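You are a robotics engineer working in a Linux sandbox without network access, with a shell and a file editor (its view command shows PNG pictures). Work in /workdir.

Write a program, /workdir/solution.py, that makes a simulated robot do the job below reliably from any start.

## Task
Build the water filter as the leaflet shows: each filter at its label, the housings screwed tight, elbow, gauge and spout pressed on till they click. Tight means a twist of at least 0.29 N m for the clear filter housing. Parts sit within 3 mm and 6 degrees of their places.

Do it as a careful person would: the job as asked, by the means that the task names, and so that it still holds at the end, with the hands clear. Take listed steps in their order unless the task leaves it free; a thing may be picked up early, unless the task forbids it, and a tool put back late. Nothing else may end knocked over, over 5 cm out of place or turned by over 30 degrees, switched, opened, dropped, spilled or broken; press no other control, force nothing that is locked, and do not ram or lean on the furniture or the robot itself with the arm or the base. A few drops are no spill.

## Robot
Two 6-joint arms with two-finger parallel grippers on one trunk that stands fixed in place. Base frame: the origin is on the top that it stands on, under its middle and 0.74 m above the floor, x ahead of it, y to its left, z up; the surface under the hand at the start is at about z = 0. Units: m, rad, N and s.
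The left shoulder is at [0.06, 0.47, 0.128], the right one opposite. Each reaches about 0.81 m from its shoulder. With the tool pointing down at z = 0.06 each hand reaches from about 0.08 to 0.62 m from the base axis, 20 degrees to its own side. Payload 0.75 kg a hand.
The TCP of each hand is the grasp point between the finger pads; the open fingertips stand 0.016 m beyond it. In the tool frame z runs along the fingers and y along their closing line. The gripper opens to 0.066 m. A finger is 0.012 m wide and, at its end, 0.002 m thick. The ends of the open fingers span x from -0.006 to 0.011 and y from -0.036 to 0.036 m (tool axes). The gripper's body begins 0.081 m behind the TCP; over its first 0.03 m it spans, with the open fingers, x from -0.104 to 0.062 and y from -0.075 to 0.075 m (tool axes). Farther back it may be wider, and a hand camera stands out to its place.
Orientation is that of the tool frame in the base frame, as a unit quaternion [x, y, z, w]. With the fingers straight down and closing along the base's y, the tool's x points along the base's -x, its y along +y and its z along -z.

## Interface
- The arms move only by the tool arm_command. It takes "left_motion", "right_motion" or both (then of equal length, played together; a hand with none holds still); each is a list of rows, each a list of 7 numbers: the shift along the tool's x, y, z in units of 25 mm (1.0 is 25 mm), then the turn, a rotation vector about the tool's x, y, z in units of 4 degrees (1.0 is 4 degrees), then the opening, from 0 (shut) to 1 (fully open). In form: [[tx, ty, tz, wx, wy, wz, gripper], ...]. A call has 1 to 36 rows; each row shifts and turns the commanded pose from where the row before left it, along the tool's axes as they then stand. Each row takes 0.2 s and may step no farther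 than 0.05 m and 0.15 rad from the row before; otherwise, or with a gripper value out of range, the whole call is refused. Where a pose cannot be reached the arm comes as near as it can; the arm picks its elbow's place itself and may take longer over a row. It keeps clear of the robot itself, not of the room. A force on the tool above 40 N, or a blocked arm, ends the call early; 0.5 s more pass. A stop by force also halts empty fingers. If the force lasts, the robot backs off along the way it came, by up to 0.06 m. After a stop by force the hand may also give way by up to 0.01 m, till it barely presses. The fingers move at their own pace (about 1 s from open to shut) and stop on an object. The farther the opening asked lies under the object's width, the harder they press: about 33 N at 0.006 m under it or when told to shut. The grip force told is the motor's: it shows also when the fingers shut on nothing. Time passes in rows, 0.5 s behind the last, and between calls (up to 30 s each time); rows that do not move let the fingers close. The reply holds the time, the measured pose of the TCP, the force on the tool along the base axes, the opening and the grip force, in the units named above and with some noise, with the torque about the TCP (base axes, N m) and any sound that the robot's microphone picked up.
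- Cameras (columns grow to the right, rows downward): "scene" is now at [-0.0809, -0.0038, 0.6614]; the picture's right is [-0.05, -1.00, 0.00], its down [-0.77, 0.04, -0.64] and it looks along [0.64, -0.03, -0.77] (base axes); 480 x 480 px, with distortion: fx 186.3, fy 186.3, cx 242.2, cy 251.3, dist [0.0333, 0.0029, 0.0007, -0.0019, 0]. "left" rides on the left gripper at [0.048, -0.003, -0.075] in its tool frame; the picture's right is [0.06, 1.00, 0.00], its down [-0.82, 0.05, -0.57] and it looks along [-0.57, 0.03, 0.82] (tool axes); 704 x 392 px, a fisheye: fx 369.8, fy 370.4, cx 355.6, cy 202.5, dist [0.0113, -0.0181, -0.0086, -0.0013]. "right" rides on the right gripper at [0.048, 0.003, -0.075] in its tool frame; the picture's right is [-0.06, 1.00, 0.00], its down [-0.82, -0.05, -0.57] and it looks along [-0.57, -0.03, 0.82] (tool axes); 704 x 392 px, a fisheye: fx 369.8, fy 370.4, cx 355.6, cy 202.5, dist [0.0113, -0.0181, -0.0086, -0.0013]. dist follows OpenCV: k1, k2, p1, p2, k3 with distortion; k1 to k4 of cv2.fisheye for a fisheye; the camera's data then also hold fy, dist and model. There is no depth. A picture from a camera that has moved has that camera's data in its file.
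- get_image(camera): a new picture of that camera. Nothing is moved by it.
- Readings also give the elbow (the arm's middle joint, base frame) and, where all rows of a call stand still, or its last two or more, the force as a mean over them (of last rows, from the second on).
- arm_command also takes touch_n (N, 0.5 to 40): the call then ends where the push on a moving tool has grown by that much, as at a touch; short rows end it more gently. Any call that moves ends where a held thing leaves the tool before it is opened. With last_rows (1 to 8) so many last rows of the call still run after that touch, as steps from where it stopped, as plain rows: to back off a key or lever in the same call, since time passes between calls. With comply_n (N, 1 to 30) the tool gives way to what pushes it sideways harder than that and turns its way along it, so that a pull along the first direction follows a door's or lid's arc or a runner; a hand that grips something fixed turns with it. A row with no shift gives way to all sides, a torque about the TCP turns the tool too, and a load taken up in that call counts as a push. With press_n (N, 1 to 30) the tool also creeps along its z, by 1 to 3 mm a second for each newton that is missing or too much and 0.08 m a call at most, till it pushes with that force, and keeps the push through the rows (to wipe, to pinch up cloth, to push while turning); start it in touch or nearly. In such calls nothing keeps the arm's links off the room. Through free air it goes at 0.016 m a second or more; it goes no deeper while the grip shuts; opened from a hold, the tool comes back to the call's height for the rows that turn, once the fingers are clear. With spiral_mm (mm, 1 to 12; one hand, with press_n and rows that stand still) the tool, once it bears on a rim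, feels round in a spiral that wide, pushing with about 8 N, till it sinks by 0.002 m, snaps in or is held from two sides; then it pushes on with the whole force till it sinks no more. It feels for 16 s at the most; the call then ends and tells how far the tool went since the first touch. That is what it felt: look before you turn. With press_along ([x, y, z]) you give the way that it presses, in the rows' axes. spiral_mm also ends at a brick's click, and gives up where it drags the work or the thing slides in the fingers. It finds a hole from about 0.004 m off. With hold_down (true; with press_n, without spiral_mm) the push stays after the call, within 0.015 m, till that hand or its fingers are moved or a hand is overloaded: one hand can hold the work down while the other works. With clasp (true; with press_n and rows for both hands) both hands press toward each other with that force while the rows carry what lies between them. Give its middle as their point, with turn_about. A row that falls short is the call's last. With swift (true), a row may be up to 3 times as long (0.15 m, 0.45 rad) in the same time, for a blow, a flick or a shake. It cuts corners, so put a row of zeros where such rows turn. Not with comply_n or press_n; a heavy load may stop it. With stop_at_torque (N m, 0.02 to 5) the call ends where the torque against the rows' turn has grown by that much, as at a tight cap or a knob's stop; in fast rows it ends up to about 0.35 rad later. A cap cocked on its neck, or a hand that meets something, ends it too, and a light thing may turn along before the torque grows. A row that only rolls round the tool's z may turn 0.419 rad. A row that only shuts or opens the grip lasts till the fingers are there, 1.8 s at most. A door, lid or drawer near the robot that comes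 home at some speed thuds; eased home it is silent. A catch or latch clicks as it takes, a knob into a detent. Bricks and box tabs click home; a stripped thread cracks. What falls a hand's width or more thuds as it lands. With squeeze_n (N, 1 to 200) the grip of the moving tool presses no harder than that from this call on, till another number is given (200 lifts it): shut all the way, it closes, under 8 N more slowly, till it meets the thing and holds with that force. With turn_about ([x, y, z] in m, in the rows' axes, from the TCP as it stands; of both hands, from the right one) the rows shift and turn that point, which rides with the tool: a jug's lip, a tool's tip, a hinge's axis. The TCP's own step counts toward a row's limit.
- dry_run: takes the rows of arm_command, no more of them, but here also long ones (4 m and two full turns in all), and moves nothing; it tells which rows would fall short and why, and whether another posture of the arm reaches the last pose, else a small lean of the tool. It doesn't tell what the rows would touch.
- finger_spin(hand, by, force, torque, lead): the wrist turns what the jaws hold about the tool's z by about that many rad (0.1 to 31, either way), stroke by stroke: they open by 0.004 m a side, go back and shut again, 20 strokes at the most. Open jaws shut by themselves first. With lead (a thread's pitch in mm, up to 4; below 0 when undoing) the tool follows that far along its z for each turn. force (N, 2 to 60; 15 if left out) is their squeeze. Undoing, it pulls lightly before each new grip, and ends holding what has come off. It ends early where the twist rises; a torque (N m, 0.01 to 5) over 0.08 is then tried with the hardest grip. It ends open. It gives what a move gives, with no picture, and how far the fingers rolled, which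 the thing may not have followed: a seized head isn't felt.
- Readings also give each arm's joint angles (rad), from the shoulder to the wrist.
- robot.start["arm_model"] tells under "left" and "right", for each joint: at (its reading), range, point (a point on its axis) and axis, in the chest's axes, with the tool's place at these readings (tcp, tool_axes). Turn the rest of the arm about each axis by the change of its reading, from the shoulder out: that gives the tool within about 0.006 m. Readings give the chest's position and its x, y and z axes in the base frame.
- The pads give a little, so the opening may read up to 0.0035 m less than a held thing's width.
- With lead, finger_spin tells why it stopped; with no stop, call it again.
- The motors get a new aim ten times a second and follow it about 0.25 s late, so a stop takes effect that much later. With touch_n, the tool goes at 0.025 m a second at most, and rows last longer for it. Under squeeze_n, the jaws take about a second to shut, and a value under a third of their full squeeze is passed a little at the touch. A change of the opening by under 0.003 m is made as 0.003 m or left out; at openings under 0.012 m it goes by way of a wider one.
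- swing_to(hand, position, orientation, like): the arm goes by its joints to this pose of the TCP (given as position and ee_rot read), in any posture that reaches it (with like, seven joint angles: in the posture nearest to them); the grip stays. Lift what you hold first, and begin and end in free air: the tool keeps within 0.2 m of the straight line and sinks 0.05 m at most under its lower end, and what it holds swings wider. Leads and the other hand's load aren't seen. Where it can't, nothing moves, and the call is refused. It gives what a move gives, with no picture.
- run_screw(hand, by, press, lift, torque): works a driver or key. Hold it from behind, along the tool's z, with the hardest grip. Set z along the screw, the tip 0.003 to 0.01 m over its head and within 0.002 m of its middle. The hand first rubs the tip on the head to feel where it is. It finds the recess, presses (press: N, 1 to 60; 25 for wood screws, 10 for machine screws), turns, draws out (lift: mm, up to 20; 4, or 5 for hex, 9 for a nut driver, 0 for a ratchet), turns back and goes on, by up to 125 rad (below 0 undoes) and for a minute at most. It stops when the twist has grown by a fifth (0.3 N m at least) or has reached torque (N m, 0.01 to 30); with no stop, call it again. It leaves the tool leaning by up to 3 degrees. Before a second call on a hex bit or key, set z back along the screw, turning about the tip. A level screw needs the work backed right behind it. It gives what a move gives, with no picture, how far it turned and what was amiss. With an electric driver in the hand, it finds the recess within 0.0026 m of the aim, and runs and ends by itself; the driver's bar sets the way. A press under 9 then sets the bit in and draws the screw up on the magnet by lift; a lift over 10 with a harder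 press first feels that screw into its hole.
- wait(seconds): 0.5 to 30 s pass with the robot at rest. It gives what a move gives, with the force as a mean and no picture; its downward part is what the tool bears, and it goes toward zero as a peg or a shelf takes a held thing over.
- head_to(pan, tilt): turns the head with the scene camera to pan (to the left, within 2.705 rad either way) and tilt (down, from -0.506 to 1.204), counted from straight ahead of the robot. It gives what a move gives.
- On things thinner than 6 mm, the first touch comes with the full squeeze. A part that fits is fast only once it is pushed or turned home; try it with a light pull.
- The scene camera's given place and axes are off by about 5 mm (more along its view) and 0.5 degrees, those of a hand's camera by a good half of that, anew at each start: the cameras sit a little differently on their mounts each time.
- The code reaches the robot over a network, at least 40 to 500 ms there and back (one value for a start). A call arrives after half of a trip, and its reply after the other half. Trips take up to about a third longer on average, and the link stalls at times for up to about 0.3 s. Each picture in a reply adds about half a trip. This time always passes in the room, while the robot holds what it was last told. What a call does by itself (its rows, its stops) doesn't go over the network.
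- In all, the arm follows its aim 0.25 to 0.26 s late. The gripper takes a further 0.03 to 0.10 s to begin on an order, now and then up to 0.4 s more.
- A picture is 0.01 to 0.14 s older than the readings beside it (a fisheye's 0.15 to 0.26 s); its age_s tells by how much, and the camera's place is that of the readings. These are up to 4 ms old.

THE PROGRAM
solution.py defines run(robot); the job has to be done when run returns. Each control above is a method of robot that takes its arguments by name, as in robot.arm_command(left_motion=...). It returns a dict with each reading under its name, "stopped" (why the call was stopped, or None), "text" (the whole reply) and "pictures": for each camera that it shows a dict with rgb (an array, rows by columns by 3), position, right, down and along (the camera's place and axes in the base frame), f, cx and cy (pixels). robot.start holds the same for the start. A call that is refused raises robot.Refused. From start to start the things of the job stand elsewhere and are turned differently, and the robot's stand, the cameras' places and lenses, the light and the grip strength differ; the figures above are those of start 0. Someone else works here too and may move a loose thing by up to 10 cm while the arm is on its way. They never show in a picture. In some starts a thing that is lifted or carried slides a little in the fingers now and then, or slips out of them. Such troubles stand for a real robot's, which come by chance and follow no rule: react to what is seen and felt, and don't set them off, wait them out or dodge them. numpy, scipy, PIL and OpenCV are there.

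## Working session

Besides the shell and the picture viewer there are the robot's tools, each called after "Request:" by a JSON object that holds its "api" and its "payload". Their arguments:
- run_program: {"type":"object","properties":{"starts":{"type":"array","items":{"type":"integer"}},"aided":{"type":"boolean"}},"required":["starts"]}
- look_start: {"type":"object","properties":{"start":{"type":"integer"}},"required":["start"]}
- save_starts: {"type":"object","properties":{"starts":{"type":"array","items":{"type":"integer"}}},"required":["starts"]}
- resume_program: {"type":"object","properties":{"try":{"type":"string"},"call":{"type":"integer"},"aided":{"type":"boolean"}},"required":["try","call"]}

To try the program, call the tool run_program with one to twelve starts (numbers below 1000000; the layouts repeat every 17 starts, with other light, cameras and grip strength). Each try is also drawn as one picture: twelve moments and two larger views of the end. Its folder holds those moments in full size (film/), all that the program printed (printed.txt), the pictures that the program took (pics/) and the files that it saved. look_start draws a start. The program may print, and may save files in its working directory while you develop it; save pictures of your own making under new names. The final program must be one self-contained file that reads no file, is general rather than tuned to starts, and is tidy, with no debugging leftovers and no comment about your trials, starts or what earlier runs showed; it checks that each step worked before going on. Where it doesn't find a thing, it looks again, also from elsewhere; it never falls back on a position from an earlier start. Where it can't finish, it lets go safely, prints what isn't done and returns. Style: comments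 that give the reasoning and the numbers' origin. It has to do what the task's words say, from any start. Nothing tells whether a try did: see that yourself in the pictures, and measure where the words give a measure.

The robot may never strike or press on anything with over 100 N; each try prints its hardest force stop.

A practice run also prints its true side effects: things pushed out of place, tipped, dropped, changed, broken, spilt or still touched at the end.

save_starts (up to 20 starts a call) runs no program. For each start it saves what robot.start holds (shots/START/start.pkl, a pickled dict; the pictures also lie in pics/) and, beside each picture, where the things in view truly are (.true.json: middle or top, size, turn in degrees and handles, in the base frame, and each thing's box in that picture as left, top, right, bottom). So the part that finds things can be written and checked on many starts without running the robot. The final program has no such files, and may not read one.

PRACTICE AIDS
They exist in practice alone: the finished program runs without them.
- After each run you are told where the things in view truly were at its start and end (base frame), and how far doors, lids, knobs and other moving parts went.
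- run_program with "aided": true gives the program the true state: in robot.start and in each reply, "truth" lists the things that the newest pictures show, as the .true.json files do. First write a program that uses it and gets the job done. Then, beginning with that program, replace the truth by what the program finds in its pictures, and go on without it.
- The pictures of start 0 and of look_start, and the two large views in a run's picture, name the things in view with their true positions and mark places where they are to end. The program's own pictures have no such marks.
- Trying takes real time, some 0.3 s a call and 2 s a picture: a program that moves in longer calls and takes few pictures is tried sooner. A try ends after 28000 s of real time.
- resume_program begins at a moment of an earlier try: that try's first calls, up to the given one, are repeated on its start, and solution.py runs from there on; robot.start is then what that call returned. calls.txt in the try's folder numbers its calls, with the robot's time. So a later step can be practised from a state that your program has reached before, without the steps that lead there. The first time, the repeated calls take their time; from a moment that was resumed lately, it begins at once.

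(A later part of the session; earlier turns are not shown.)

```bash
cd /workdir && cat src/30_arm.py src/40_room.py
```

```text
# ------------------------------------------------------------------ arms

ROW_UNITS = np.repeat([25 * MM, 4 * DEG], 3)
HAND_SKIN = np.vstack([skin(HAND[:2], 14 * MM), skin(HAND[2:], 24 * MM)])


class Trouble(Exception):
    """Something didn't go as planned; the step is tried again from how things then stand."""


class Link:
    """The robot, with its latest readings and whether a fitting has clicked (and not popped off)."""

    def __init__(self, robot):
        self.robot = robot
        self.state = dict(robot.start)
        self.clicked = False

    def call(self, name, **arguments):
        try:
            reply = getattr(self.robot, name)(**arguments)
        except self.robot.Refused as refusal:
            raise Trouble(f"a call was refused: {refusal}") from refusal
        self.state.update(reply)
        for line in reply["text"].splitlines():
            for sound in re.findall("snap|click|pop", line) if line.startswith("heard") else ():
                self.clicked = sound != "pop"
        return reply


def camera_pose(picture):
    pose = shift(*picture["position"])
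    axes = np.array([picture["right"], picture["down"], picture["along"]]).T
    pose[:3, :3] = Rotation.from_matrix(axes).as_matrix()
    return pose


def rows_for(step):
    """A step of the tool as one row, or as several where one may not go that far."""
    vector = np.round(to_vector(step), 7)
    if norm(vector[:3]) < 0.049 and norm(vector[3:]) < (0.148 if vector[:5].any() else 0.415):
        return [vector / ROW_UNITS]
    half = from_vector(vector / 2)
    return rows_for(half) + rows_for(inverse(half) @ step)


class Arm:
    """One arm: its kinematics, their calibration, the room it takes and its basic moves.

    Joints: waist, shoulder, elbow, forearm roll, wrist pitch, wrist roll, the rolls counted
    as on the right arm. Poses given to and by an Arm are true ones, not the motors' readings.
    errors: 6 joint offsets, the shoulder's shift and turn, the camera's shift and turn.
    """

    STIFFNESS = np.array([65, 215, 410, 52, 75, 9.0])  # N m / rad, measured against a fixed grip

    def __init__(self, link, side):
        self.link, self.side = link, side
        model = link.state["arm_model"][side]
        real = [0, 1, 3, 4, 5, 6]                      # the third joint listed cannot move
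        points = np.array(model["point"]) + link.state["chest position"]
        way = model["axis"][0][2]
        self.real, self.sign = real, np.array([way, 1, 1, way, 1, way])
        self.ends = np.array(model["range"])[real] + [0.02, -0.02]
        self.shoulder = points[1]
        self.upper = norm(points[3] - points[1])
        self.fore = norm(points[5] - points[3])
        self.hand = norm(np.array(model["tcp"]) - model["point"][5])
        waist = way * model["at"][0]
        out = (points[3] - points[1]) @ [np.cos(waist), np.sin(waist), 0]
        self.crook = np.arctan2(out, points[3, 2] - points[1, 2]) - model["at"][1]
        # Plans keep short of the joints' ends, of a straight elbow and of where the wrist flips.
        self.limits = self.ends + [0.08, -0.08]
        self.limits[2:5] = [self.crook + 0.34, 2.6], [-2.4, 2.4], [0.3, 2.1]
        tool = self.chain(np.array(model["at"])[real] * self.sign)[-1]
        self.mount = inverse(tool) @ camera_pose(link.state["pictures"][side])
        self.errors = np.zeros(18)
        self.gap = OPEN                                # as commanded
        self.slack = np.zeros(6)                       # command less reading less sag
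        self.held, self.hold, self.grip = None, None, None   # what, its pose in the tool, how
        self.goal, self.shunned = self.q, []           # postures: the latest, and troublesome ones

    # ---- kinematics

    def chain(self, q):
        """Poses of elbow, wrist and tool as the motors would read them."""
        q = np.moveaxis(q, -1, 0)
        elbow = (shift(*self.shoulder) @ turn("z", q[0]) @ turn("y", q[1] + self.crook)
                 @ shift(z=self.upper))
        wrist = elbow @ turn("y", q[2] - self.crook) @ shift(z=self.fore)
        tool = wrist @ turn("z", q[3]) @ turn("y", q[4]) @ turn("z", q[5]) @ shift(z=self.hand)
        return elbow, wrist, tool

    def unchain(self, tool, least_bend=0.0):
        """Inverse of chain, elbow up. A pose out of reach is drawn in at the same height."""
        x, y, z = np.moveaxis(tool[..., :3, 3] - self.hand * tool[..., :3, 2] - self.shoulder, -1, 0)
        squares, product = self.upper ** 2 + self.fore ** 2, 2 * self.upper * self.fore
        bend = np.arccos(np.clip((x * x + y * y + z * z - squares) / product, -1, np.cos(least_bend)))
        span = np.sqrt(squares + product * np.cos(bend))
        waist = np.arctan2(y, x)
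        lean = (np.arccos(np.minimum(z / span, 1))
                - np.arctan2(self.fore * np.sin(bend), self.upper + self.fore * np.cos(bend)))
        rest = turn("y", -lean - bend) @ turn("z", -waist) @ tool
        return np.stack([waist, lean - self.crook, bend + self.crook,
                         np.arctan2(rest[..., 1, 2], rest[..., 0, 2]),
                         np.arccos(np.clip(rest[..., 2, 2], -1, 1)),
                         np.arctan2(rest[..., 2, 1], -rest[..., 2, 0])], -1)

    def root(self):
        return shift(*self.shoulder) @ from_vector(self.errors[6:12]) @ shift(*-self.shoulder)

    def tool_at(self, q):
        return self.root() @ self.chain(q + self.errors[:6])[-1]

    def eye(self):
        """The camera's pose in the tool's frame."""
        return shift(*self.errors[12:15]) @ self.mount @ from_vector(np.r_[0, 0, 0, self.errors[15:]])

    def joints_near(self, tool):
        """Joint readings that put the tool as near to that pose as it comes."""
        return np.clip(self.unchain(inverse(self.root()) @ tool, 0.18) - self.errors[:6], *self.ends.T)

    def joints_for(self, tool):
        """Joint readings that put the tool there; NaN where no plan should count on it."""
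        q = self.joints_near(tool)
        allowed = ((q > self.limits[:, 0]) & (q < self.limits[:, 1])).all(-1, keepdims=True)
        return np.where(allowed, q, np.nan)

    # ---- readings

    def reading(self, name):
        return np.array(self.link.state[f"{self.side}_{name}"])

    @property
    def q(self):
        """Joint angles; the position reading has finer steps than the angles, so it is used."""
        tool = self.chain(self.reading("joint angles")[self.real] * self.sign)[-1]
        tool[:3, 3] = self.reading("position")
        return self.unchain(tool)

    @property
    def tool(self):
        return self.tool_at(self.q)

    def support(self):
        """How hard something bears the hand up. The shoulder's torque tells it to 3 N; the
        force reading as a whole has more of the joints' friction in it."""
        lever = self.reading("position") - self.shoulder
        torque = np.cross(lever, self.reading("wrist_force")) + self.reading("moment")
        return torque @ np.cross(lever, UP) / norm(lever[:2]) ** 2

    # ---- the room it takes

    def bones(self, q):
        """Shoulder, elbow and wrist points."""
        elbow, wrist, _ = (self.root() @ pose for pose in self.chain(q + self.errors[:6]))
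        return self.shoulder + 0 * elbow[..., :3, 3], elbow[..., :3, 3], wrist[..., :3, 3]

    def solids(self, q=None):
        q = self.q if q is None else q
        tool, (shoulder, elbow, wrist) = self.tool_at(q), np.array(self.bones(q)) / MM
        half = self.reading("finger_gap") / 2 / MM
        fingers = [box(x, side * (half + np.array(y)), z) for side in (1, -1) for x, y, z in
                   (((-10, 14), (0, 9), (-10, 14)), ((-25, 27), (3, 23), (-74, -10)))]
        return ([(tool @ pose, size) for pose, size in HAND + fingers]
                + [rod(shoulder, elbow, 50), rod(elbow, wrist, 40)])

    def burdened(self, q=None):
        """Its solids, and those of what it holds."""
        q = self.q if q is None else q
        load = self.held.kind.solids if self.held else []
        return self.solids(q) + [(self.tool_at(q) @ self.hold @ pose, size) for pose, size in load]

    def sees(self, point):
        """Whether a point is well within its camera's picture, and near enough to measure."""
        x, y, z = apply(inverse(self.tool @ self.eye()), [point])[0]
        return np.hypot(x, y) < 0.6 * z and z < 0.4

    def clearance(self, q, solids, gap=None, load=True):
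        """Least distance from arm, hand and load to the solids, for each joint vector."""
        gap = self.reading("finger_gap") if gap is None else gap
        points = np.vstack([finger(1, gap), finger(-1, gap), HAND_SKIN])
        allowance = 0.6 * np.maximum(points[:, 2], 0)  # fingertips are meant to come close
        if load and self.held:
            points = np.vstack([points, apply(self.hold, self.held.kind.skin)])
            allowance = np.pad(allowance, (0, len(points) - len(allowance)))
        shoulder, elbow, wrist = self.bones(q)
        links = np.concatenate([np.linspace((shoulder + elbow) / 2, elbow, 4, axis=-2),
                                np.linspace(elbow, wrist, 10, axis=-2)], -2)
        return np.minimum((distance(apply(self.tool_at(q), points), solids, 0.04) + allowance).min(-1),
                          distance(links, solids, 0.08).min(-1) - 0.04)

    # ---- moves

    def sag(self, q):
        """Command less reading in the middle of the dead band: gravity bends the servos."""
        sag = np.zeros(np.shape(q))
        sag[..., 1] = -0.036 * norm(self.chain(q)[1][..., :2, 3] - self.shoulder[:2])
        sag[..., 2] = -0.007
        return sag

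    def dead_band(self):
        """How far a joint's command must lead before friction lets it move (rad): a little
        under what small steps to and fro show, so as never to overshoot."""
        return np.array([0.002, -0.72 * self.sag(self.q)[1], 0.005, 0.0023, 0.0026, 0.0024])

    def give(self, q, point):
        """How far the command must lead for each newton that the arm pushes down at a point."""
        moved = self.tool_at(q + 1e-5 * np.eye(6)) @ inverse(self.tool_at(q))
        return (point[2] - apply(moved, [point])[:, 0, 2]) / 1e-5 / self.STIFFNESS

    def bearing_down(self, q, point, force):
        """The command with which the arm at q pushes straight down, against its own friction."""
        return q + [0, 0.01, 0.002, 0, 0, 0] + force * self.give(q, point)

    def send(self, rows, **options):
        rows = [[*map(float, row), self.gap / OPEN] for row in rows]
        for first in range(0, len(rows), 36):
            stopped = self.link.call("arm_command", **{self.side + "_motion": rows[first:first + 36]},
                                     **options)["stopped"]
            if self.held:
                self.held.pose = self.tool @ self.hold
            if stopped:
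                self.slack = np.zeros(6)
                if "spiral_mm" not in options or "left the tool" in stopped:
                    raise Trouble(f"the {self.side} arm {stopped}")

    def play(self, aims, rest=0, **options):
        """One row for each joint vector in aims, then rows at rest."""
        aims = np.vstack([self.q + self.slack, aims])
        if np.isnan(aims).any():
            raise Trouble(f"out of the {self.side} arm's reach")
        poses = self.chain(aims + self.sag(aims))[-1]
        rows = [row for step in inverse(poses[:-1]) @ poses[1:] for row in rows_for(step)]
        self.send(rows + [np.zeros(6)] * rest, **options)
        self.slack = aims[-1] - self.q

    def follow(self, path, rest=0):
        """Run through joint vectors in free air, leading each joint by its dead band. What
        the joints fall short beyond that, the next move makes up."""
        band, slack, aims = self.dead_band(), self.slack, []
        steps = np.diff(np.vstack([self.q, path]), axis=0)
        for q, step in zip(path, steps):
            slack = np.clip(slack + band * step / 0.001, -band, band)
            aims.append(q + slack)
        self.play(aims, rest)
        self.slack = np.where(np.abs(steps[-1]) > 0.01, slack, np.clip(self.slack, -band, band))

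    def line(self, tool, step=15 * MM, rest=0):
        """Straight move of the tool, so far a row; it is drawn in where the reach ends."""
        start = self.tool
        way = to_vector(inverse(start) @ tool)
        count = int(max(norm(way[:3]) / step, norm(way[3:]) / 0.1)) + 1
        poses = np.array([blend(start, tool, (k + 1) / count) for k in range(count)])
        self.follow(self.joints_near(poses), rest)

    def creep(self, tool, point=PAD, across=1 * MM, height=1.5 * MM, step=np.inf, firm=7):
        """Correct until a point of the tool's frame is where that pose puts it, sinking by at
        most step at a time, or until something bears the hand up with firm newtons.
        Gives how far above its goal the point has stayed."""
        goal = apply(tool, [point])[0]
        for left in range(12, -1, -1):
            miss = apply(self.tool, [point])[0] - goal
            LOG("    creep", miss / MM, "sup %.1f" % self.support(), "bend %.2f" % (self.q[2] - self.crook), self.slack[1:3] * 1000)  #DEV
            if self.support() > firm:
                self.ease()
                break
            # Each correction lands about 0.5 mm off, so the later ones are judged more mildly.
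            mild = 1 + max(7 - left, 0) / 7
            if not left or (abs(miss[2]) < mild * height and norm(miss[:2]) < mild * across):
                break
            aside = miss[:2] * (norm(miss[:2]) < across)
            self.line(shift(*aside, max(miss[2] - step, 0)) @ tool, 4 * MM)
        return miss[2]

    def ease(self):
        """Take back, bit by bit, the part of the command that only presses."""
        for _ in range(4):
            if self.support() > 4:
                self.play([self.q + self.slack - 0.6 * self.support() * self.give(self.q, self.tool[:3, 3])])
                LOG("    ease", self.tool[:3, 3] / MM, "sup %.1f" % self.support())  #DEV

    def feel_for_hole(self):
        """Rub what rests on an edge round in a spiral, till it sinks."""
        before = self.tool  #DEV
        self.send(np.zeros((3, 6)), spiral_mm=3, press_n=5, press_along=(-self.tool[2, :3]).tolist())
        LOG("    spiral", (self.tool - before)[:3, 3] / MM, self.reading("wrist_force"), "sup %.1f" % self.support())  #DEV
        self.slack = self.bearing_down(self.q, self.tool[:3, 3], self.support() / 2) - self.q
        self.ease()

    def arc(self, centre, angle):
        """Joint vectors that turn the tool about an upright axis, starting where it is."""
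        tool = self.tool
        rolling = tool[2, 2] < -np.cos(4 * DEG) and norm(tool[:2, 3] - centre[:2]) < 3 * MM
        angles = np.linspace(0, angle, int(abs(angle) / (0.25 if rolling else 0.125)) + 2)
        if rolling:
            return np.clip(self.q - np.outer(angles, np.eye(6)[5]), *self.ends.T)
        return self.joints_near(shift(*centre) @ turn("z", angles) @ shift(*-centre) @ tool)

    def twist(self):
        """The torque against a clockwise turn: the lesser of what is read about the vertical and
        of what the wrist's roll, the joint with the least friction, makes of it."""
        moment, axis = self.reading("moment"), self.chain(self.q)[-1][:3, 2]
        return min(moment[2], moment @ axis / axis[2])

    def jaws(self, gap, **options):
        self.gap = gap
        self.play([self.q + self.slack], **options)
        return float(self.reading("finger_gap"))


# ------------------------------------------------------------------ ways through the room
# Choices are made by cost: about 1 for a mild drawback, infinite for the impossible.

# The table, the wall behind it, and the scene camera's pole with its foot.
FURNITURE = [box((-200, 750), (-900, 900), (-100, 0)), box((745, 900), (-900, 900), (0, 900)),
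             post(62, 0, 35), post(38, 0, 700)]
TALLEST = 200                                          # mm: the spout in its tray
CEILING, RUNG = 0.43, 0.012                            # how high a hand may climb, and in what steps
SWERVES = shift(*np.vstack([np.zeros(3)] + [AROUND[::3, :3, 0] * way * MM for way in (8, 16)]).T)
# Bulges of a way across, in waist, shoulder and elbow: they lead round the pole and the other arm.
DETOURS = sorted(lattice((0, -0.25, 0.25, -0.5, 0.5), (0, -0.3), (0, 0.4), [0], [0], [0]), key=norm)
SLIDE = 24 * MM                                        # how far a load may slide down in the fingers
AIM = 22 * DEG                                         # from the tool's z, just over the fingertips


class Room:
    """What is known to stand where, and how the arms get about between it."""

    def __init__(self, robot):
        self.link = Link(robot)
        self.arms = [Arm(self.link, side) for side in ("left", "right")]
        self.things = []
        self.unseen = [box((185, 750), (-600, 600), (0, TALLEST))]    # taken as full till looked at

    def other(self, arm):
        return self.arms[arm is self.arms[0]]

    def holder(self, thing):
        return next((arm for arm in self.arms if arm.held is thing), None)

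    def solids(self, *without):
        held = [arm.held for arm in self.arms]
        return FURNITURE + self.unseen + [
            solid for thing in self.things if thing not in (*without, *held) for solid in thing.solids()]

    def effort(self, arm, q):
        """The cost of postures: a long way there, a twisted or straight wrist, a straight elbow,
        or having given trouble before."""
        cost = (0.2 * np.abs(q - arm.q).max(-1) + 0.4 * np.abs(q[..., 3])
                + 3 * np.maximum(0.6 - q[..., 4], 0) + 8 * np.maximum(0.6 + arm.crook - q[..., 2], 0)
                + sum(2 * (np.abs(q - bad).max(-1) < 0.4) for bad in arm.shunned))
        unfolded = norm((arm.bones(q)[2] - arm.shoulder)[..., :2]) > 0.15
        return np.where(unfolded, cost, np.inf)

    def crowd(self, cost, arm, postures, solids, gap=None, least=4 * MM, ample=15 * MM):
        """Add to each cost what the tightest of its postures costs."""
        room = np.where(np.isfinite(cost), ample, 0)
        for q in postures:
            room[np.isnan(q[..., 0])] = 0
            left = room > least
            if left.any():
                room[left] = np.minimum(room[left], arm.clearance(q[left], solids, gap, load=False))
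        return np.where(room > least, cost + 3 * ((ample - room) / (ample - least)) ** 2, np.inf)

    @staticmethod
    def climb(arm, q, solids, gap):
        """Postures from q upward as far as is free, and the room at each. Where something is
        overhead, or the end of the reach draws the hand toward something, it swerves."""
        path, room, tool = [q], [arm.clearance(q, solids, gap)], arm.tool_at(q)
        enough = min(room[0], 12 * MM) - 0.5 * MM
        for height in np.arange(tool[2, 3] + RUNG, CEILING, RUNG):
            tool[:3, 3] = *arm.tool_at(path[-1])[:2, 3], height
            choices = np.clip(arm.joints_near(SWERVES @ tool), path[-1] - 0.2, path[-1] + 0.2)
            free = arm.clearance(choices[:1], solids, gap)
            if free[0] < enough:
                free = np.minimum(arm.clearance(choices, solids, gap), enough + 3 * MM)
            if free.max() < min(3 * MM, room[0] - MM):     # going up or down is that exact
                break
            path.append(choices[free.argmax()])
            room.append(free.max())
        return np.array(path), np.array(room)

    def route(self, arm, goal):
        """Rows of joint angles: up, across as low as is clear, and down; or None."""
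        solids, gap = self.solids() + self.other(arm).burdened(), None if arm.held else OPEN
        (up, up_room), (down, down_room) = (self.climb(arm, q, solids, gap) for q in (arm.q, goal))
        heights = [arm.tool_at(leg)[:, 2, 3] for leg in (up, down)]
        levels = [*np.arange(min(heights[0][0], heights[1][0]), CEILING, 3 * RUNG), CEILING]
        for detour, slide in itertools.product(DETOURS, (SLIDE, 0) if arm.held else (0,)):
            for level in levels[::-4][::-1] if detour.any() else levels:
                i, j = (np.abs(leg - level).argmin() for leg in heights)
                count = int((np.abs(up[i] - down[j]) + 2 * np.abs(detour)) @ [40, 30, 25, 12, 12, 6]) + 2
                across = np.linspace(up[i], down[j], count)
                across = np.clip(across + np.outer(np.sin(np.linspace(0, np.pi, count)), detour), *arm.ends.T)
                room = arm.clearance(across, solids, gap)
                if slide:
                    load = apply(shift(z=-slide) @ arm.tool_at(across) @ arm.hold, arm.held.kind.skin)
                    room = np.minimum(room, distance(load, solids).min(1) + 12 * MM)
                # 15 mm are wanted, and nearer the ends what can be gained from the room there.
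                gain = (2 * np.arange(count) - 1) * MM
                if (room >= np.minimum(np.minimum(room[0] + gain, room[-1] + gain[::-1]), 15 * MM)).all():
                    if detour.any() or (arm.held and not slide): LOG("  detour", detour, slide)  #DEV
                    return self.pace(arm, np.vstack([up[:i], across, down[:j][::-1]]),
                                     np.r_[up_room[:i], room, down_room[:j][::-1]])
        LOG("  no route", arm.side, room.min() / MM, len(up), len(down), "from", arm.q, "to", goal, "ends", up_room[0] / MM, down_room[0] / MM)  #DEV
        return None

    @staticmethod
    def pace(arm, path, room):
        """Cut a path into rows: within a row's limits, and the shorter the less room there is."""
        tools = arm.tool_at(path)
        steps = np.array([to_vector(step) for step in inverse(tools[:-1]) @ tools[1:]])
        speed = np.clip(np.minimum(room[:-1], room[1:]) / 0.03, 0.35, 1)
        rows = np.max([norm(steps[:, :3]) / 0.038 / speed, norm(steps[:, 3:]) / 0.125,
                       np.abs(np.diff(path, axis=0)).max(1) / 0.16], 0)
        rows = np.r_[0, np.cumsum(rows + 1e-9)]
        ticks = np.linspace(0, rows[-1], int(rows[-1]) + 2)[1:]
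        return np.transpose([np.interp(ticks, rows, joint) for joint in path.T])

    def go(self, arm, goal, rest=2):
        """Move to a posture; the rest at the end outlasts the age of the next picture."""
        path, arm.goal = self.route(arm, goal), goal
        if path is None:
            self.park(self.other(arm))
            path = self.route(arm, goal)
        self.travel(arm, path, rest)

    @staticmethod
    def travel(arm, path, rest):
        if path is None:
            raise Trouble(f"no clear way for the {arm.side} arm")
        arm.follow(path, rest)
        if norm((arm.tool - arm.tool_at(path[-1]))[:3, 3]) > 0.02:
            raise Trouble(f"the {arm.side} arm fell short")

    def park(self, arm):
        """Straight ahead of its shoulder and over everything, out of the scene camera's way."""
        goal = arm.joints_near(pinch((300, arm.shoulder[1] / MM, 280), 0, 0))
        if np.abs(goal - arm.q).max() > 0.1:
            self.travel(arm, self.route(arm, goal), 0)

    def make_room(self, arm, postures):
        if arm.clearance(np.array(postures), self.other(arm).burdened(), OPEN).min() < 20 * MM:
            self.park(self.other(arm))

    def face(self, arm, marks, span, elevation, azimuth=None, roll=0, subject=None, coming=()):
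        """Point a hand's camera at some marks, from as near to the given span and direction
        (degrees) as can be, clear of the solids that are coming. Gives whether it could."""
        choices = lattice(range(0, 360, 20), (20, 32, 44, 56, 68, 78), (1, 1.25, 1.6))
        around, down, farther = choices.T
        eyes = (shift(*np.mean(marks, 0)) @ turn("z", around * DEG) @ turn("y", (90 + down) * DEG)
                @ shift(z=-span * farther))
        q = arm.joints_for(eyes @ turn("z", roll * DEG) @ turn("y", AIM) @ shift(*-arm.eye()[:3, 3]))
        cost = self.effort(arm, q) + 5 * (farther - 1) + np.abs(down - elevation) / 15
        if azimuth is not None:
            cost += np.abs(wrap((around - azimuth) * DEG)) / (25 * DEG)
        cost = self.crowd(cost, arm, [q], self.solids(), OPEN, 16 * MM, 30 * MM)
        others = self.other(arm).burdened() + list(coming)
        cost = self.crowd(cost, arm, [q], others, OPEN, 25 * MM, 39 * MM)
        left = np.argsort(cost)[:80]
        screens = [solid for thing in self.things if thing is not subject for solid in thing.solids()]
        sight = in_sight(np.array(marks), eyes[left, None, :3, 3], screens + others).mean(1)
        cost[left] += 10 * (1 - sight)
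        for best in sorted(left, key=cost.item)[:6]:
            path = self.route(arm, q[best]) if np.isfinite(cost[best]) else None
            if path is not None:
                LOG("  face", arm.side, choices[best], "cost %.1f" % cost[best])  #DEV
                arm.gap, arm.goal = OPEN, q[best]
                self.travel(arm, path, 2)
                return True
        LOG("  face", arm.side, "NONE")  #DEV
        return False
```

```bash
cd /workdir && cat src/50_lookout.py
```

```text
# ------------------------------------------------------------------ finding things

# How large an arm's errors are likely to be (see Arm), from the robot's description.
LIKELY_ERRORS = np.array([20, 15, 15, 50, 40, 15, 8, 8, 3, 7, 7, 7, 4, 4, 4, 6, 6, 3]) / 1000
# Views of the base that between them move every joint: the point looked at along the base (m),
# span (m), elevation, azimuth from the shoulder's direction, and the camera's roll (degrees).
CALIBRATION_VIEWS = [(0, 0.30, 68, 0, 0), (0, 0.19, 78, 0, 120), (0.05, 0.18, 32, 50, 0),
                     (0, 0.18, 20, 0, 0), (-0.05, 0.18, 32, -50, 0), (0, 0.17, 78, 0, -120)]
# The base's sockets look alike: one may be taken for its neighbour, and the row for its reverse.
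MIX_UPS = (shift(np.array([[0], [-0.09], [0.09]])) @ turn("z", [0, np.pi])).reshape(-1, 4, 4)
LEFT_OVER = spread(3, 2, 0.4, 0.6)                     # of the arms' errors, after the calibration


def span_of(half, step):
    return np.linspace(-half, half, 2 * int(round(half / step)) + 1)


def by_colour(colours):
    """The indices of the white, the black and the orange one among three colours."""
    logs = np.log(colours)
    orange = np.argmax(logs[:, 0] - logs[:, 2])
    black, white = [k for k in np.argsort(logs.sum(1)) if k != orange]
    return white, black, orange


class Lookout(Room):
    """Finds the things, and keeps track of them."""

    def __init__(self, robot):
        super().__init__(robot)
        self.base, self.leaflet = Thing("base", BASE), Thing("leaflet", LEAFLET)
        self.trays = [Thing("left tray", LEFT_TRAY), Thing("right tray", RIGHT_TRAY)]
        self.rings, self.filters, self.housings = (
            [Thing(name, kind) for _ in SOCKETS]
            for name, kind in (("ring", RING), ("filter", FILTER), ("housing", HOUSING)))
        self.fittings = [Thing("elbow", ELBOW), Thing("gauge", GAUGE), Thing("spout", SPOUT)]
        self.things = [self.base, self.leaflet, *self.trays, *self.rings, *self.filters,
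                       *self.housings, *self.fittings]
        self.mounted = set()                           # what has been put on the base
        self.astray = set()                            # what isn't where it was last seen
        self.labels = None                             # their colours

    def look(self, arm):
        picture = self.link.call("get_image", camera=arm.side)["pictures"][arm.side]
        tool = arm.tool_at(arm.unchain(camera_pose(picture) @ inverse(arm.mount)))
        view = View(picture, tool @ arm.eye(),
                    [apply(tool, finger(side, arm.reading("finger_gap"))) for side in (1, -1)])
        view.screens = self.other(arm).solids()
        return view

    def best_fit(self, thing, guesses, loose, views, reaches, expected=()):
        """Fit from each guess, leave the thing at the best result and give that Fit. If poses are
        expected (the likeliest first), a result needs the more evidence the farther it is from them."""
        best = -np.inf
        for guess in guesses:
            thing.pose = guess
            prior = nearest(expected, guess, loose)
            result = fit([(thing, prior, loose)], views, self.things, reaches)
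            merit = result.evidence - 4 * np.log1p(norm(difference(thing.pose, prior) / loose) ** 2 / 6)
            merit -= 2 * any(prior is pose for pose in expected[1:])
            if merit > best:
                best, chosen = merit, (result, thing.pose)
        result, thing.pose = chosen
        return result

    # ---- the large things, and the arms' errors

    def overview(self):
        """Base, trays and leaflet, to about a centimetre, from the scene camera."""
        for arm in self.arms:
            self.park(arm)
        picture = self.link.call("get_image", camera="scene")["pictures"]["scene"]
        views = [View(picture, camera_pose(picture))]
        spots = shift(*lattice(np.arange(0.1, 0.6, 0.006), span_of(0.4, 0.006)).T)
        sockets = best_poses(BASE.core, spots, views, 6 * MM, 20)
        choices = {self.base: (sockets[:, None] @ turn("z", span_of(np.pi, 0.09))).reshape(-1, 4, 4)}
        for thing, x, y in zip([*self.trays, self.leaflet], (0.35, 0.35, 0.6), (0.35, -0.35, 0)):
            grid = lattice(x + span_of(0.15, 0.01), y + span_of(0.2, 0.01), span_of(0.35, 0.07))
            choices[thing] = shift(*grid.T[:2]) @ turn("z", grid[:, 2])
        for thing, poses in choices.items():
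            guesses = best_poses(thing.kind.edges, poses, views, 8 * MM, 3)
            if thing is self.base:
                guesses = (guesses[:, None] @ MIX_UPS).reshape(-1, 4, 4)
            share = self.best_fit(thing, guesses, spread(10, 0.01, 0.01, 3), views, (3, 2)).share
            SEEN("overview", thing, share)  #DEV
            if share < 0.3:
                thing.pose = None
                raise Trouble(f"the {thing.name} isn't in sight")
        self.unseen = [box((-125, 125), (-105, 105), (0, TALLEST), tray.pose) for tray in self.trays]

    def calibrate(self):
        """Find both arms' errors from views of the base, whose shape is known."""
        sightings, colours, first = [], [], self.base.pose
        for arm, outward in zip(self.arms, (1, -1)):
            bearing = np.arctan2(*(self.base.place - arm.shoulder)[1::-1]) / DEG
            seen = 0
            for along, span, elevation, azimuth, roll in CALIBRATION_VIEWS:
                marks = apply(self.base.pose, [(along, 0, PIN * MM)])
                if self.face(arm, marks, span, elevation, bearing - outward * azimuth,
                             outward * roll, self.base):
                    view, guess = self.look(arm), self.base.pose
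                    share, _, covariance, _ = self.find_base(view, (0.11, 0.04, 0.025)[min(seen, 2)])
                    SEEN("calibration", self.base, share)  #DEV
                    if share > 0.45:
                        seen += 1
                        covariance += np.diag(spread(0.3, 0.3, 0.08, 0.08) ** 2)   # the arm's play
                        sightings.append((arm, arm.q, inverse(view.pose) @ self.base.pose,
                                          np.linalg.cholesky(inverse(covariance)).T))
                        labels = apply(self.base.pose, np.c_[LABELS, [PLATE] * 3] * MM)
                        colours.append(self.colours_at(labels, view))
                        self.explain(sightings, first)
                    else:
                        self.base.pose = guess
            if seen < 5:
                raise Trouble(f"the {arm.side} hand's camera didn't find the base")
            self.park(arm)
        self.labels = np.nanmedian(colours, 0)
        for thing in (*self.trays, self.leaflet):      # the scene camera misplaced these alike
            thing.pose = shift(*(self.base.pose - first)[:3, 3]) @ thing.pose
        SEEN("calibrated", self.base)  #DEV
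        LOG("labels", self.labels.round().tolist())  #DEV

    def find_base(self, view, half, yaw=0.09):
        steps = span_of(half, 0.004)
        poses = nudge(self.base.pose, lattice(steps, steps, [0], [0], [0], span_of(yaw, 0.03)))
        guesses = distinct(best_poses(BASE.edges, poses, [view], 4 * MM, 600), half / 4, 5)
        self.best_fit(self.base, guesses, spread(10, 10, 3, 3), [view], (14, 10, 6))
        return self.best_fit(self.base, [self.base.pose], spread(10, 10, 3, 3), [view], (4, 3))

    def explain(self, sightings, first):
        """Set the arms' errors and the base's place so that all sightings agree."""
        likely = np.r_[LIKELY_ERRORS, LIKELY_ERRORS, 0.015, 0.015, 0.03]

        def misfit(values):
            self.arms[0].errors, self.arms[1].errors, (x, y, yaw) = np.split(values * likely, [18, 36])
            self.base.pose = nudge(first, [x, y, 0, 0, 0, yaw])
            misses = [values]
            for arm, q, base, weight in sightings:
                misses.append(weight @ difference(arm.tool_at(q) @ arm.eye() @ base, self.base.pose))
            return np.concatenate(misses)

        values = np.zeros(len(likely))
        for _ in range(3):
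            misses = misfit(values)
            slopes = np.transpose([misfit(step) - misses for step in values + 1e-4 * np.eye(39)]) / 1e-4
            values = values - np.linalg.lstsq(slopes, misses, rcond=None)[0]
        worst = np.abs(misfit(values)).max()
        LOG("  misfit %.1f" % worst, norm(misfit(values)[39:].reshape(-1, 6)).round(1))  #DEV
        if worst > 10:
            misfit(0 * values)
            raise Trouble("the views of the base disagree; it may have been moved")

    def colours_at(self, points, view):
        """NaN for points that are hidden."""
        pixels = view.project(points)[None]
        screens = view.screens + [solid for thing in self.things for solid in thing.solids()]
        shown = (sample(view.clear, pixels)[0] > 0) & in_sight(points, view.pose[:3, 3], screens)
        return np.where(shown[:, None], sample(view.colour, pixels)[0], np.nan)

    # ---- the parts

    def views_round(self, arm, place, turned=0):
        """Three steep views of a place, so that nothing stays hidden behind a neighbour."""
        bearing = np.arctan2(*(place - arm.shoulder)[1::-1]) / DEG
        return [self.look(arm) for azimuth in np.sign(arm.shoulder[1]) * np.array([95, 0, -95])
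                if self.face(arm, [[*place[:2], 0.03]], 0.32, 68, bearing + azimuth + turned)]

    def masked(self, views, thing):
        """The views, less what the tall parts in front of a thing hide."""
        return [view.without(skin([solid]) for other in self.filters + self.housings
                             if other is not thing for solid in other.solids(opaque=True))
                for view in views]

    def search(self, thing, views, place, half):
        """Look for a part round a place, where no other is known to be. Gives whether it's found,
        and then moves the cameras so that they agree on it."""
        kind, last, masked = thing.kind, thing.pose, self.masked(views, thing)
        heights = [FLOOR / 2 * MM] + [RAILS * MM] * (kind is RING)
        spots = lattice(place[0] + span_of(half, 0.004), place[1] + span_of(half, 0.004), heights)
        spots[distance(spots, self.base.solids()) < 0, 2] = PLATE * MM
        for other in self.things:
            if other is not thing and other.pose is not None and other not in self.trays:
                spots = spots[norm(spots[:, :2] - other.place[:2]) > 0.028]
        poses, results = best_poses(kind.core, shift(*spots.T), masked, 3 * MM, 400), []
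        if not kind.round:
            poses = (poses[:, None] @ AROUND).reshape(-1, 4, 4)
            poses = best_poses(kind.edges, poses, masked, 3 * MM, 600)
        poses, height, lean = distinct(poses, 0.015, 7), 1, kind.lean
        if thing.home:                                 # it may have fallen onto its place, or an edge
            poses, height, lean = [*poses, self.seat(*thing.home)], 4, 6
        for pose in poses:
            thing.pose = home_in(kind.core, pose, masked, spread(2, height, lean, 0), (2.5, 1.5))
            if not kind.round:
                thing.pose = home_in(kind.edges, best_turn(kind, thing.pose, masked), masked,
                                     spread(1, 1, lean / 2, 4), (2.5, 1.5))
            share, _, _, cameras = fit([(thing, thing.pose, spread(3, 2, lean, 4))], views,
                                       self.things, (4, 3, 2))
            contrast = score(kind.edges, thing.pose[None], map(View.at, masked, cameras), 1.5 * MM)[0]
            results.append((share * contrast, thing.pose, cameras))
        merit, thing.pose, cameras = max(results, key=lambda result: result[0])
        SEEN("search", thing, merit)  #DEV
        if merit < 0.27:                               # a part gives 0.32 to 0.85, clutter under 0.25
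            thing.pose = last
            return False
        views[:] = map(View.at, views, cameras)
        return True

    def find(self, arm, lot, place):
        """Find these parts round a place; those not seen are sought from elsewhere, more widely."""
        self.park(self.other(arm))
        seen = []
        for turned, half in ((0, 0.14), (35, 0.2), (-35, 0.26)):
            views = self.views_round(arm, place, turned)
            lot = [thing for thing in lot if not (views and self.search(thing, views, place, half))]
            seen += views
            if not lot:
                return seen
        raise Trouble(f"the {lot[0].name} wasn't found")

    def find_again(self, thing):
        """Find a thing that has been moved, or has fallen."""
        arm = min(self.arms, key=lambda arm: norm(arm.shoulder - thing.place) + bool(arm.held))
        if thing is not self.base:
            self.find(arm, [thing], thing.place)
            self.mounted.discard(thing)
            off = thing.place - self.seat(*thing.home)[:3, 3]
            if norm(off[:2]) < 6 * MM and off[2] < 10 * MM:
                self.mounted.add(thing)
        elif self.face(arm, [thing.place + PIN * MM * UP], 0.33, 68, subject=thing):
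            old = thing.pose
            share = self.find_base(self.look(arm), 0.11, 0.3).share
            new, thing.pose = thing.pose, old
            SEEN("again", thing, share)  #DEV
            if share > 0.45:
                self.move_base(on_table(new))

    def survey(self):
        """Find every part, tall ones first, and put the filters in the order of the labels."""
        for thing in self.things[4:]:
            thing.pose = None
        views = self.find(self.arms[1], self.filters + self.fittings[::-1], self.trays[1].place)
        colours = [self.filter_colour(thing, views) for thing in self.filters]
        order = dict(zip(by_colour(self.labels), by_colour(colours)))
        self.filters = [self.filters[order[socket]] for socket in range(len(SOCKETS))]
        LOG("colours", np.round(colours).tolist(), order)  #DEV
        self.find(self.arms[0], self.housings + self.rings, self.trays[0].place)
        self.unseen = []

    def filter_colour(self, thing, views):
        """The colour of its wall, where that faces a camera."""
        colours = []
        for view in views:
            toward = view.pose[:2, 3] - thing.place[:2]
            if norm(toward) > 0.05:
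                points = thing.place + lattice(*unit(toward)[:, None] * 19, range(30, 90, 10)) * MM
                colours += list(self.colours_at(points, view))
        if np.isnan(colours).all():
            raise Trouble("a filter's colour doesn't show")
        return np.nanmedian(colours, 0)

    # ---- close looks

    def register(self, views):
        """Put the base where the first view that shows it has it, and the others in line with that."""
        old, seen = self.base.pose, {}
        for view in views:
            edges = visible_edges(self.base, view, self.things)
            if len(edges) > 20:
                guesses = old, home_in(edges, on_table(old), [view], LEFT_OVER, (3, 1.5))
                share = self.best_fit(self.base, guesses, LEFT_OVER, [view], (7, 4, 3), [on_table(old)]).share
                SEEN("    register %d" % len(edges), self.base, share)  #DEV
                if share > 0.45:
                    seen[view] = self.base.pose
                self.base.pose = old
        if not seen:
            self.astray.add(self.base)
            raise Trouble("the base isn't where it was")
        self.move_base(next(iter(seen.values())))
        return [view.at(self.base.pose @ inverse(seen.get(view, self.base.pose)) @ view.pose)
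                for view in views]

    def move_base(self, pose):
        for thing in self.mounted - {arm.held for arm in self.arms}:
            thing.pose = pose @ self.on_base(thing)
        self.base.pose = pose

    def seat(self, spot, height):
        return self.base.pose @ shift(*np.r_[spot, height] * MM)

    def on_base(self, thing):
        return inverse(self.base.pose) @ thing.pose

    def inspect(self, thing, arm, loose, or_at=()):
        """Measure a part that is close before a hand's camera, within about loose of where it is
        thought to be, or of one of these other poses. Over the base, that is measured along with
        it, so that the arms' errors drop out; there the other camera helps, if it looks that way."""
        views, below, first = [self.look(arm)], np.r_[thing.place[:2], PLATE * MM], thing.pose
        over_base = distance(below, self.base.solids()) < 5 * MM
        if over_base:
            if self.other(arm).sees(below):
                views.append(self.look(self.other(arm)))
            views = self.register(views)
        share, prior = self.match(thing, views, loose, np.reshape(or_at, (-1, 4, 4)))
        if over_base and share > 0.3:
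            old = self.base.pose
            share, _, _, cameras = fit([(thing, prior, loose), (self.base, on_table(old), LEFT_OVER)],
                                       views, self.things, (5, 3), LEFT_OVER)
            found, base, self.base.pose = thing.pose, self.base.pose, old
            self.move_base(base)
            thing.pose, views = found, list(map(View.at, views, cameras))
        SEEN("   inspect %d" % len(views), thing, share, self.base)  #DEV
        if share < thing.kind.sure:
            thing.pose = first
            self.astray.add(thing)
            raise Trouble(f"the {thing.name} isn't where it should be")
        if arm.held is thing:
            arm.hold = inverse(arm.tool) @ thing.pose
        return views

    def match(self, thing, views, loose, or_at):
        """Lay a part's outline on the pictures, from many starts, as a fit takes the nearest edges.
        Gives the share that matches, and the expected pose next to which it was found."""
        kind, edges, expected = thing.kind, thing.kind.edges, [thing.pose]
        if len(or_at):
            expected += distinct(best_poses(edges, or_at, views, 3 * MM, 200),
                                 np.ptp(edges[:, :3], axis=0).max() / 10, 4, edges[::9, :3])
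        guesses = expected + [home_in(edges, pose, views, loose, (4, 2.5, 1.5)) for pose in expected]
        share = self.best_fit(thing, guesses, loose, views, (7, 4, 3), expected).share
        if share < kind.sure + 0.2:
            wide = np.maximum(2 * loose, spread(3, 3, 2, 4))
            guesses = [thing.pose, home_in(edges, expected[0], views, 1.25 * wide, (4, 2.5, 1.5)),
                       *nudge(thing.pose, SCATTER[:24] * wide)]
            share = self.best_fit(thing, guesses, loose, views, (12, 7, 4, 3), expected).share
        if not kind.round:                             # a fit finds its turn only from 4 degrees off
            free = not self.holder(thing) and kind is not SPOUT
            guesses = [best_turn(kind, thing.pose, views), *thing.pose @ turn("z", span_of(30 * free, 5) * DEG)]
            share = self.best_fit(thing, guesses, loose, views, (4, 3), expected).share
        return share, nearest(expected, thing.pose, loose)
```

```bash
cd /workdir && cat src/55_hands.py
```

```text
# ------------------------------------------------------------------ handling

BACK = shift(z=-45 * MM)                               # from a grip to where the hand looks at it
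LIFT = 25 * MM                                         # frees a part of its rails, peg or pin
TIPS = (5.5 * MM, 0, TIP)                              # where the fingers' ends press
IN_HAND = spread(2, 2, 2, 3)                           # how a part may have settled in the grip
LET_GO = spread(2, 2, 3.5, 3)                          # and on its seat, where it has some play
# How the spout may stand on its nipple: till it has clicked, its neck's weight makes it lean.
SPOUT_STANDS = turn("z", np.arange(0, 360, 3) * DEG)[:, None] @ turn("x", [0, 5.3 * DEG])


def cheapest(costs, what):
    costs = np.array(costs)
    if not np.isfinite(costs.min()):
        raise Trouble(f"no way to {what}")
    return np.unravel_index(costs.argmin(), costs.shape)


class Hands(Lookout):
    """Gripping, carrying, turning and pressing. A grip is (index of Kind.grips, side)."""

    # ---- choosing grips

    def tool_costs(self, arm, tools, gap, solids, rise=0.0):
        """What it costs to be at these poses, so far above them, and drawn back from them."""
        postures = [arm.joints_for(shift(z=z) @ tools) for z in {0.0, rise}]
        cost = np.max([self.effort(arm, q) for q in postures], 0)
        cost = self.crowd(cost, arm, postures, solids, gap)
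        return self.crowd(cost, arm, [arm.joints_near(tools @ BACK)], solids, OPEN)

    def grip_costs(self, arm, thing, pose, rise=0.0, solids=()):
        """By grip and by turn about its axis, for the part at a pose."""
        solids, grips = self.solids(thing) + list(solids), thing.kind.grips.copy()
        if arm.held is thing:
            grips[arm.grip[0]] = inverse(arm.hold @ AROUND[arm.grip[1]])
        return np.array([self.tool_costs(arm, pose @ AROUND @ grip, gap, solids, rise)
                         for grip, gap in zip(grips, thing.kind.gaps)])

    def takeover_costs(self, thing, pose):
        """The same for the free hand, while the other holds the part at a pose in the air."""
        holder = self.holder(thing)
        hand = holder.solids(holder.joints_near(pose @ inverse(holder.hold)))
        return self.grip_costs(self.other(holder), thing, pose, 0.0, hand)

    def relay_spots(self, thing):
        """Where a part can change hands: on free table, or in the air if it can't stand."""
        if thing.kind is SPOUT:
            return [shift(x, 0, 0.2) for x in (0.25, 0.35)]
        spots = lattice(np.arange(0.1, 0.5, 0.02), span_of(0.16, 0.02), [0.0])
        room = distance(spots + 0.02 * UP, self.solids(thing)[1:], 0.1)
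        far = np.max([norm(spots - arm.shoulder * [1, 1, 0]) for arm in self.arms], 0)
        inside = np.any([(np.abs(apply(inverse(tray.pose), spots)) < [0.14, 0.11, 1]).all(1)
                         for tray in self.trays], 0)
        free = (room > 0.04) & ~inside
        return distinct(shift(*spots[free][np.argsort((far - room)[free])].T), 0.07, 3)

    def plan_carry(self, thing, seat, rise):
        """The first leg of a part's cheapest way to its seat: the arm, its grip, where it takes
        the part (None for the seat), and turned by how many steps. Costs are by grip, turn, side."""
        kind, holder = thing.kind, self.holder(thing)
        turned = (np.arange(24)[:, None] + kind.sides) % 24
        awkward = kind.awkward[:, None, None]
        # A fitting that is put on askew has to be turned on its nipple afterwards.
        askew = np.abs(wrap(np.arange(24) * AZIMUTH_STEP))[:, None] * 1.5 * (not kind.round)
        take, give, ways = {}, {}, []
        for arm in self.arms:
            costs = np.full((len(kind.grips), 24), np.inf)
            if arm is holder:
                costs[arm.grip] = 0
            elif not holder:
                costs = self.grip_costs(arm, thing, thing.pose, LIFT)
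            elif kind is SPOUT:
                costs = self.takeover_costs(thing, thing.pose)
            take[arm] = costs[:, turned[:1]] + awkward
            give[arm] = self.grip_costs(arm, thing, seat, rise)[:, turned] + askew
            ways.append((take[arm] + give[arm], arm, None))
        if min(way[0].min() for way in ways) > 12:
            for spot in self.relay_spots(thing):
                there = {arm: self.grip_costs(arm, thing, spot, LIFT)[:, turned] for arm in self.arms}
                if holder and kind is SPOUT:
                    for steps in np.flatnonzero(np.isfinite(take[holder] + there[holder]).any((0, 2))):
                        costs = self.takeover_costs(thing, spot @ AROUND[steps])
                        there[self.other(holder)][:, steps] = costs[:, kind.sides]
                for first, second in itertools.product(self.arms, self.arms):
                    if first is not second or kind is not SPOUT:
                        onward = there[second] + awkward + give[second].min(1, keepdims=True)
                        ways.append((take[first] + there[first] + 6 + onward.min((0, 2))[:, None],
                                     first, spot))
        way, grip, steps, side = cheapest([way[0] for way in ways], f"carry the {thing.name}")
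        LOG(" plan", thing.name, ways[way][1].side, "grip", grip, kind.sides[side], "turn", steps, "" if way < 2 else "RELAY %s" % (ways[way][2][:3, 3] / MM), np.array([way[0].min() for way in ways]))  #DEV
        return ways[way][1], (grip, kind.sides[side]), ways[way][2], steps

    def plan_turn(self, thing, angle):
        """The arm and grip for turning a part where it stands, and how far one stroke goes."""
        kind, steps = thing.kind, round(abs(angle) / AZIMUTH_STEP)
        made = np.arange(min(steps, 23) + 1)
        runs = (kind.sides[:, None] + made * (1 if angle > 0 else -1)) % 24
        strokes, ways = np.r_[np.inf if steps else 1, steps / made[1:]], []
        for arm in self.arms:
            costs = self.grip_costs(arm, thing, thing.pose)[:, runs]
            q = arm.joints_near(thing.pose @ AROUND @ kind.grips[:, None])[:, runs]
            costs[..., 1:][np.abs(np.diff(q, axis=2)).max(-1) > 0.7] = np.inf     # a joint's end
            ways.append(np.maximum.accumulate(costs, 2) + (kind.awkward + 2 * kind.tilted)[:, None, None]
                        + (0.5 if kind.round else 3) * strokes)
        arm, grip, side, made = cheapest(ways, f"turn the {thing.name}")
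        stroke = angle if made == steps else np.copysign(made * AZIMUTH_STEP, angle)
        LOG(" plan turn", thing.name, self.arms[arm].side, "grip", grip, kind.sides[side], "stroke %.0f of %.0f" % (stroke / DEG, angle / DEG), np.min(ways, (1, 2, 3)))  #DEV
        return self.arms[arm], (grip, kind.sides[side]), stroke

    # ---- taking hold and letting go

    def watch(self, arm, thing, place, coming=()):
        """Have a hand look at a place on the base from the side; a housing comes there from high up.
        Once the spout stands there, look from above: its neck tells how it is turned."""
        heights = [SOCKET + 4] + [195] * (thing.kind is HOUSING)
        marks, elevation = np.r_[place[:2], 0] + lattice([-15, 15], [-15, 15], heights) * MM, 32
        if thing.kind is SPOUT and thing in self.mounted:
            marks, elevation = apply(thing.pose, np.array([(0, 0, 20), *NECK[::8]]) * MM), 60
        self.face(arm, marks, 0.25 if thing.kind is HOUSING else 0.19, elevation, subject=thing, coming=coming)

    def arrive(self, arm, thing, tools, place=None):
        """Go to the first of the poses that the hand is to take. The other hand keeps clear of
        them all; given a place on the base, it watches that."""
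        postures, other = arm.joints_near(np.array(tools)), self.other(arm)
        coming = [solid for q in postures for solid in arm.burdened(q)]
        if place is not None:
            self.watch(other, thing, place, coming)
        if other.held is not thing:
            self.make_room(arm, postures)
        self.go(arm, postures[0])
        if place is not None and not other.sees(place):
            self.watch(other, thing, place, coming)

    def come_to(self, arm, thing, tools):
        """Stop short of the first of these poses, and look at the part."""
        mounted = thing in self.mounted
        self.arrive(arm, thing, [*tools @ BACK, *tools], thing.place if mounted else None)
        self.inspect(thing, arm, LET_GO if mounted else spread(3, 2, thing.kind.lean, 4))

    def grasp(self, arm, thing, grip, stroke=0.0):
        """Take hold of a part, with room to turn it by stroke."""
        kind, (index, side) = thing.kind, grip
        on_part = AROUND[side] @ kind.grips[index]
        turns = turn("z", np.linspace(0, stroke, int(np.ceil(abs(stroke) / 0.6)) + 1))
        self.come_to(arm, thing, thing.pose @ turns @ on_part)
        tool = thing.pose @ on_part
        if kind.gaps[index] < OPEN:
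            arm.jaws(kind.gaps[index])
        arm.line(shift(z=2 * MM) @ tool @ shift(z=-28 * MM))
        arm.line(shift(z=2 * MM) @ tool, 7 * MM)
        if arm.creep(tool) > 3 * MM:
            raise Trouble(f"the fingers met something on their way to the {thing.name}")
        gap = arm.jaws(0, squeeze_n=200)
        LOG("  gripped gap %.1f" % (gap / MM), arm.reading("gripper_force"), arm.reading("wrist_force"))  #DEV
        if abs(gap - kind.widths[index]) > 3 * MM:
            self.astray.add(thing)
            raise Trouble(f"the fingers didn't close on the {thing.name}")
        giver = self.holder(thing)
        arm.held, arm.hold, arm.grip = thing, inverse(arm.tool) @ thing.pose, grip
        if giver:
            self.release(giver)

    @staticmethod
    def release(arm):
        """Open only as far as there is room, and draw back to where the camera sees the part."""
        if arm.held:
            gap, arm.held = arm.held.kind.gaps[arm.grip[0]], None
            arm.jaws(gap)
        arm.line(arm.tool @ BACK, 10 * MM)
        arm.jaws(OPEN)

    # ---- carrying

    def inspect_load(self, arm, loose=IN_HAND):
        """A load may have swung between the pads, and slid down if there is enough of it."""
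        thing, pads = arm.held, arm.tool @ shift(*PAD)
        swung = pads @ turn("y", span_of(30, 10) * DEG) @ inverse(pads) @ thing.pose
        slides = shift(z=-np.arange(0, min(SLIDE, thing.kind.height) + MM, 6 * MM))
        self.inspect(thing, arm, loose, slides[:, None] @ swung)

    def set_down(self, arm, pose):
        thing = arm.held
        self.arrive(arm, thing, [shift(z=LIFT) @ pose @ inverse(arm.hold), pose @ inverse(arm.hold)])
        self.inspect_load(arm)
        arm.creep(shift(z=6 * MM) @ pose @ inverse(arm.hold), across=2 * MM, height=2 * MM)
        arm.creep(shift(z=-2 * MM) @ pose @ inverse(arm.hold), across=4 * MM, step=3 * MM)
        self.release(arm)

    def pick_up(self, thing, seat, rise):
        """Get a part into a hand that can put it on its seat, coming from rise above it.
        Gives the arm, and by how many steps the part will be turned there."""
        for _ in range(5):
            arm, grip, relay, steps = self.plan_carry(thing, seat, rise)
            holder = self.holder(thing)
            if arm is not holder:
                self.grasp(arm, thing, grip)
            if not holder:
                thing.stood = thing.pose
                arm.line(shift(z=LIFT) @ arm.tool, 7 * MM)
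            if relay is None:
                return arm, steps
            if thing.kind is not SPOUT:
                self.set_down(arm, relay @ AROUND[steps])
            elif arm is holder:                        # only now is the hand's own room planned for
                self.arrive(arm, thing, [relay @ AROUND[steps] @ inverse(arm.hold)])
        raise Trouble(f"the {thing.name} didn't get within reach of its place")

    def deliver(self, thing, stations, depth):
        """Take a part to its spot on the base and let it down to depth. It is lined up by sight at
        each of the stations, heights just over where it has to fit (all in mm). Gives the arm."""
        def seat(height, steps=0):
            return self.seat(thing.home[0], height) @ AROUND[steps]

        def tool(height):
            return seat(height, steps) @ inverse(arm.hold)

        def sink(height, edge):
            short = arm.creep(tool(height), arm.hold[:3, 3], 3 * MM, step=5 * MM) / MM
            return short < max((edge - height) / 2, 3)

        arm, steps = self.pick_up(thing, seat(depth), (stations[0] + 10 - depth) * MM)
        self.arrive(arm, thing, [shift(z=SLIDE) @ tool(stations[0]), tool(depth), tool(depth) @ BACK],
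                    seat(PLATE)[:3, 3])
        self.inspect_load(arm)
        for station in stations:
            for _ in range(3):
                arm.creep(tool(station), arm.hold[:3, 3], across=0.6 * MM)
                self.inspect_load(arm, IN_HAND / 2)
                miss = thing.place - seat(station)[:3, 3]
                LOG("  station", station, "miss", miss / MM)  #DEV
                if norm(miss[:2]) < 1 * MM and abs(miss[2]) < 2.5 * MM:
                    break
            below = depth if station == stations[-1] else station - 9
            if not sink(below, station - 4):
                arm.feel_for_hole()
                if not sink(below, station - 4):
                    raise Trouble(f"the {thing.name} caught on an edge")
        self.mounted.add(thing)
        return arm

    # ---- pressing

    def reach_over(self, thing, point, gap, costs=0):
        """Bring the fingertips, gap apart, to a point over a part (mm on the base).
        costs: by the hand's azimuth on the base. Gives the arm and the tool's pose."""
        touches = (shift(*np.multiply(point, MM)) @ AROUND
                   @ np.array([[pinch((0, 0, 0), 0, tilt, pad=TIPS)] for tilt in TILTS]))
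        solids = self.solids(thing, self.base)
        arm, tilt, side = cheapest(
            [self.tool_costs(arm, self.base.pose @ touches, gap, solids, -15 * MM)
             + TILTS[:, None] / 20 + costs for arm in self.arms], f"press on the {thing.name}")
        arm, touch = self.arms[arm], touches[tilt, side]
        LOG(" reach over", thing.name, arm.side, tilt, side)  #DEV
        self.come_to(arm, thing, (self.base.pose @ touch)[None])
        arm.jaws(gap)
        arm.line(shift(z=3 * MM) @ self.base.pose @ touch, 10 * MM)
        arm.creep(self.base.pose @ touch, TIPS, 0.8 * MM, 2 * MM)
        return arm

    def press(self, arm, point, give):
        """Bear down harder and harder till it clicks, or till the fingers have slid by give.
        Push fits take 24 N at most, and a reading of 40 N would stop the arm."""
        start = arm.tool
        for force in range(6, 32, 3):
            sunk = (start - arm.tool)[2, 3]
            if self.link.clicked or sunk > give or norm(arm.reading("wrist_force")) > 34:
                break
            arm.play([arm.bearing_down(arm.joints_near(shift(z=-sunk) @ start), point, force)], 2)
            LOG("    press", force, (arm.tool - start)[:3, 3] / MM, arm.reading("wrist_force"))  #DEV
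        arm.play([arm.q])
```

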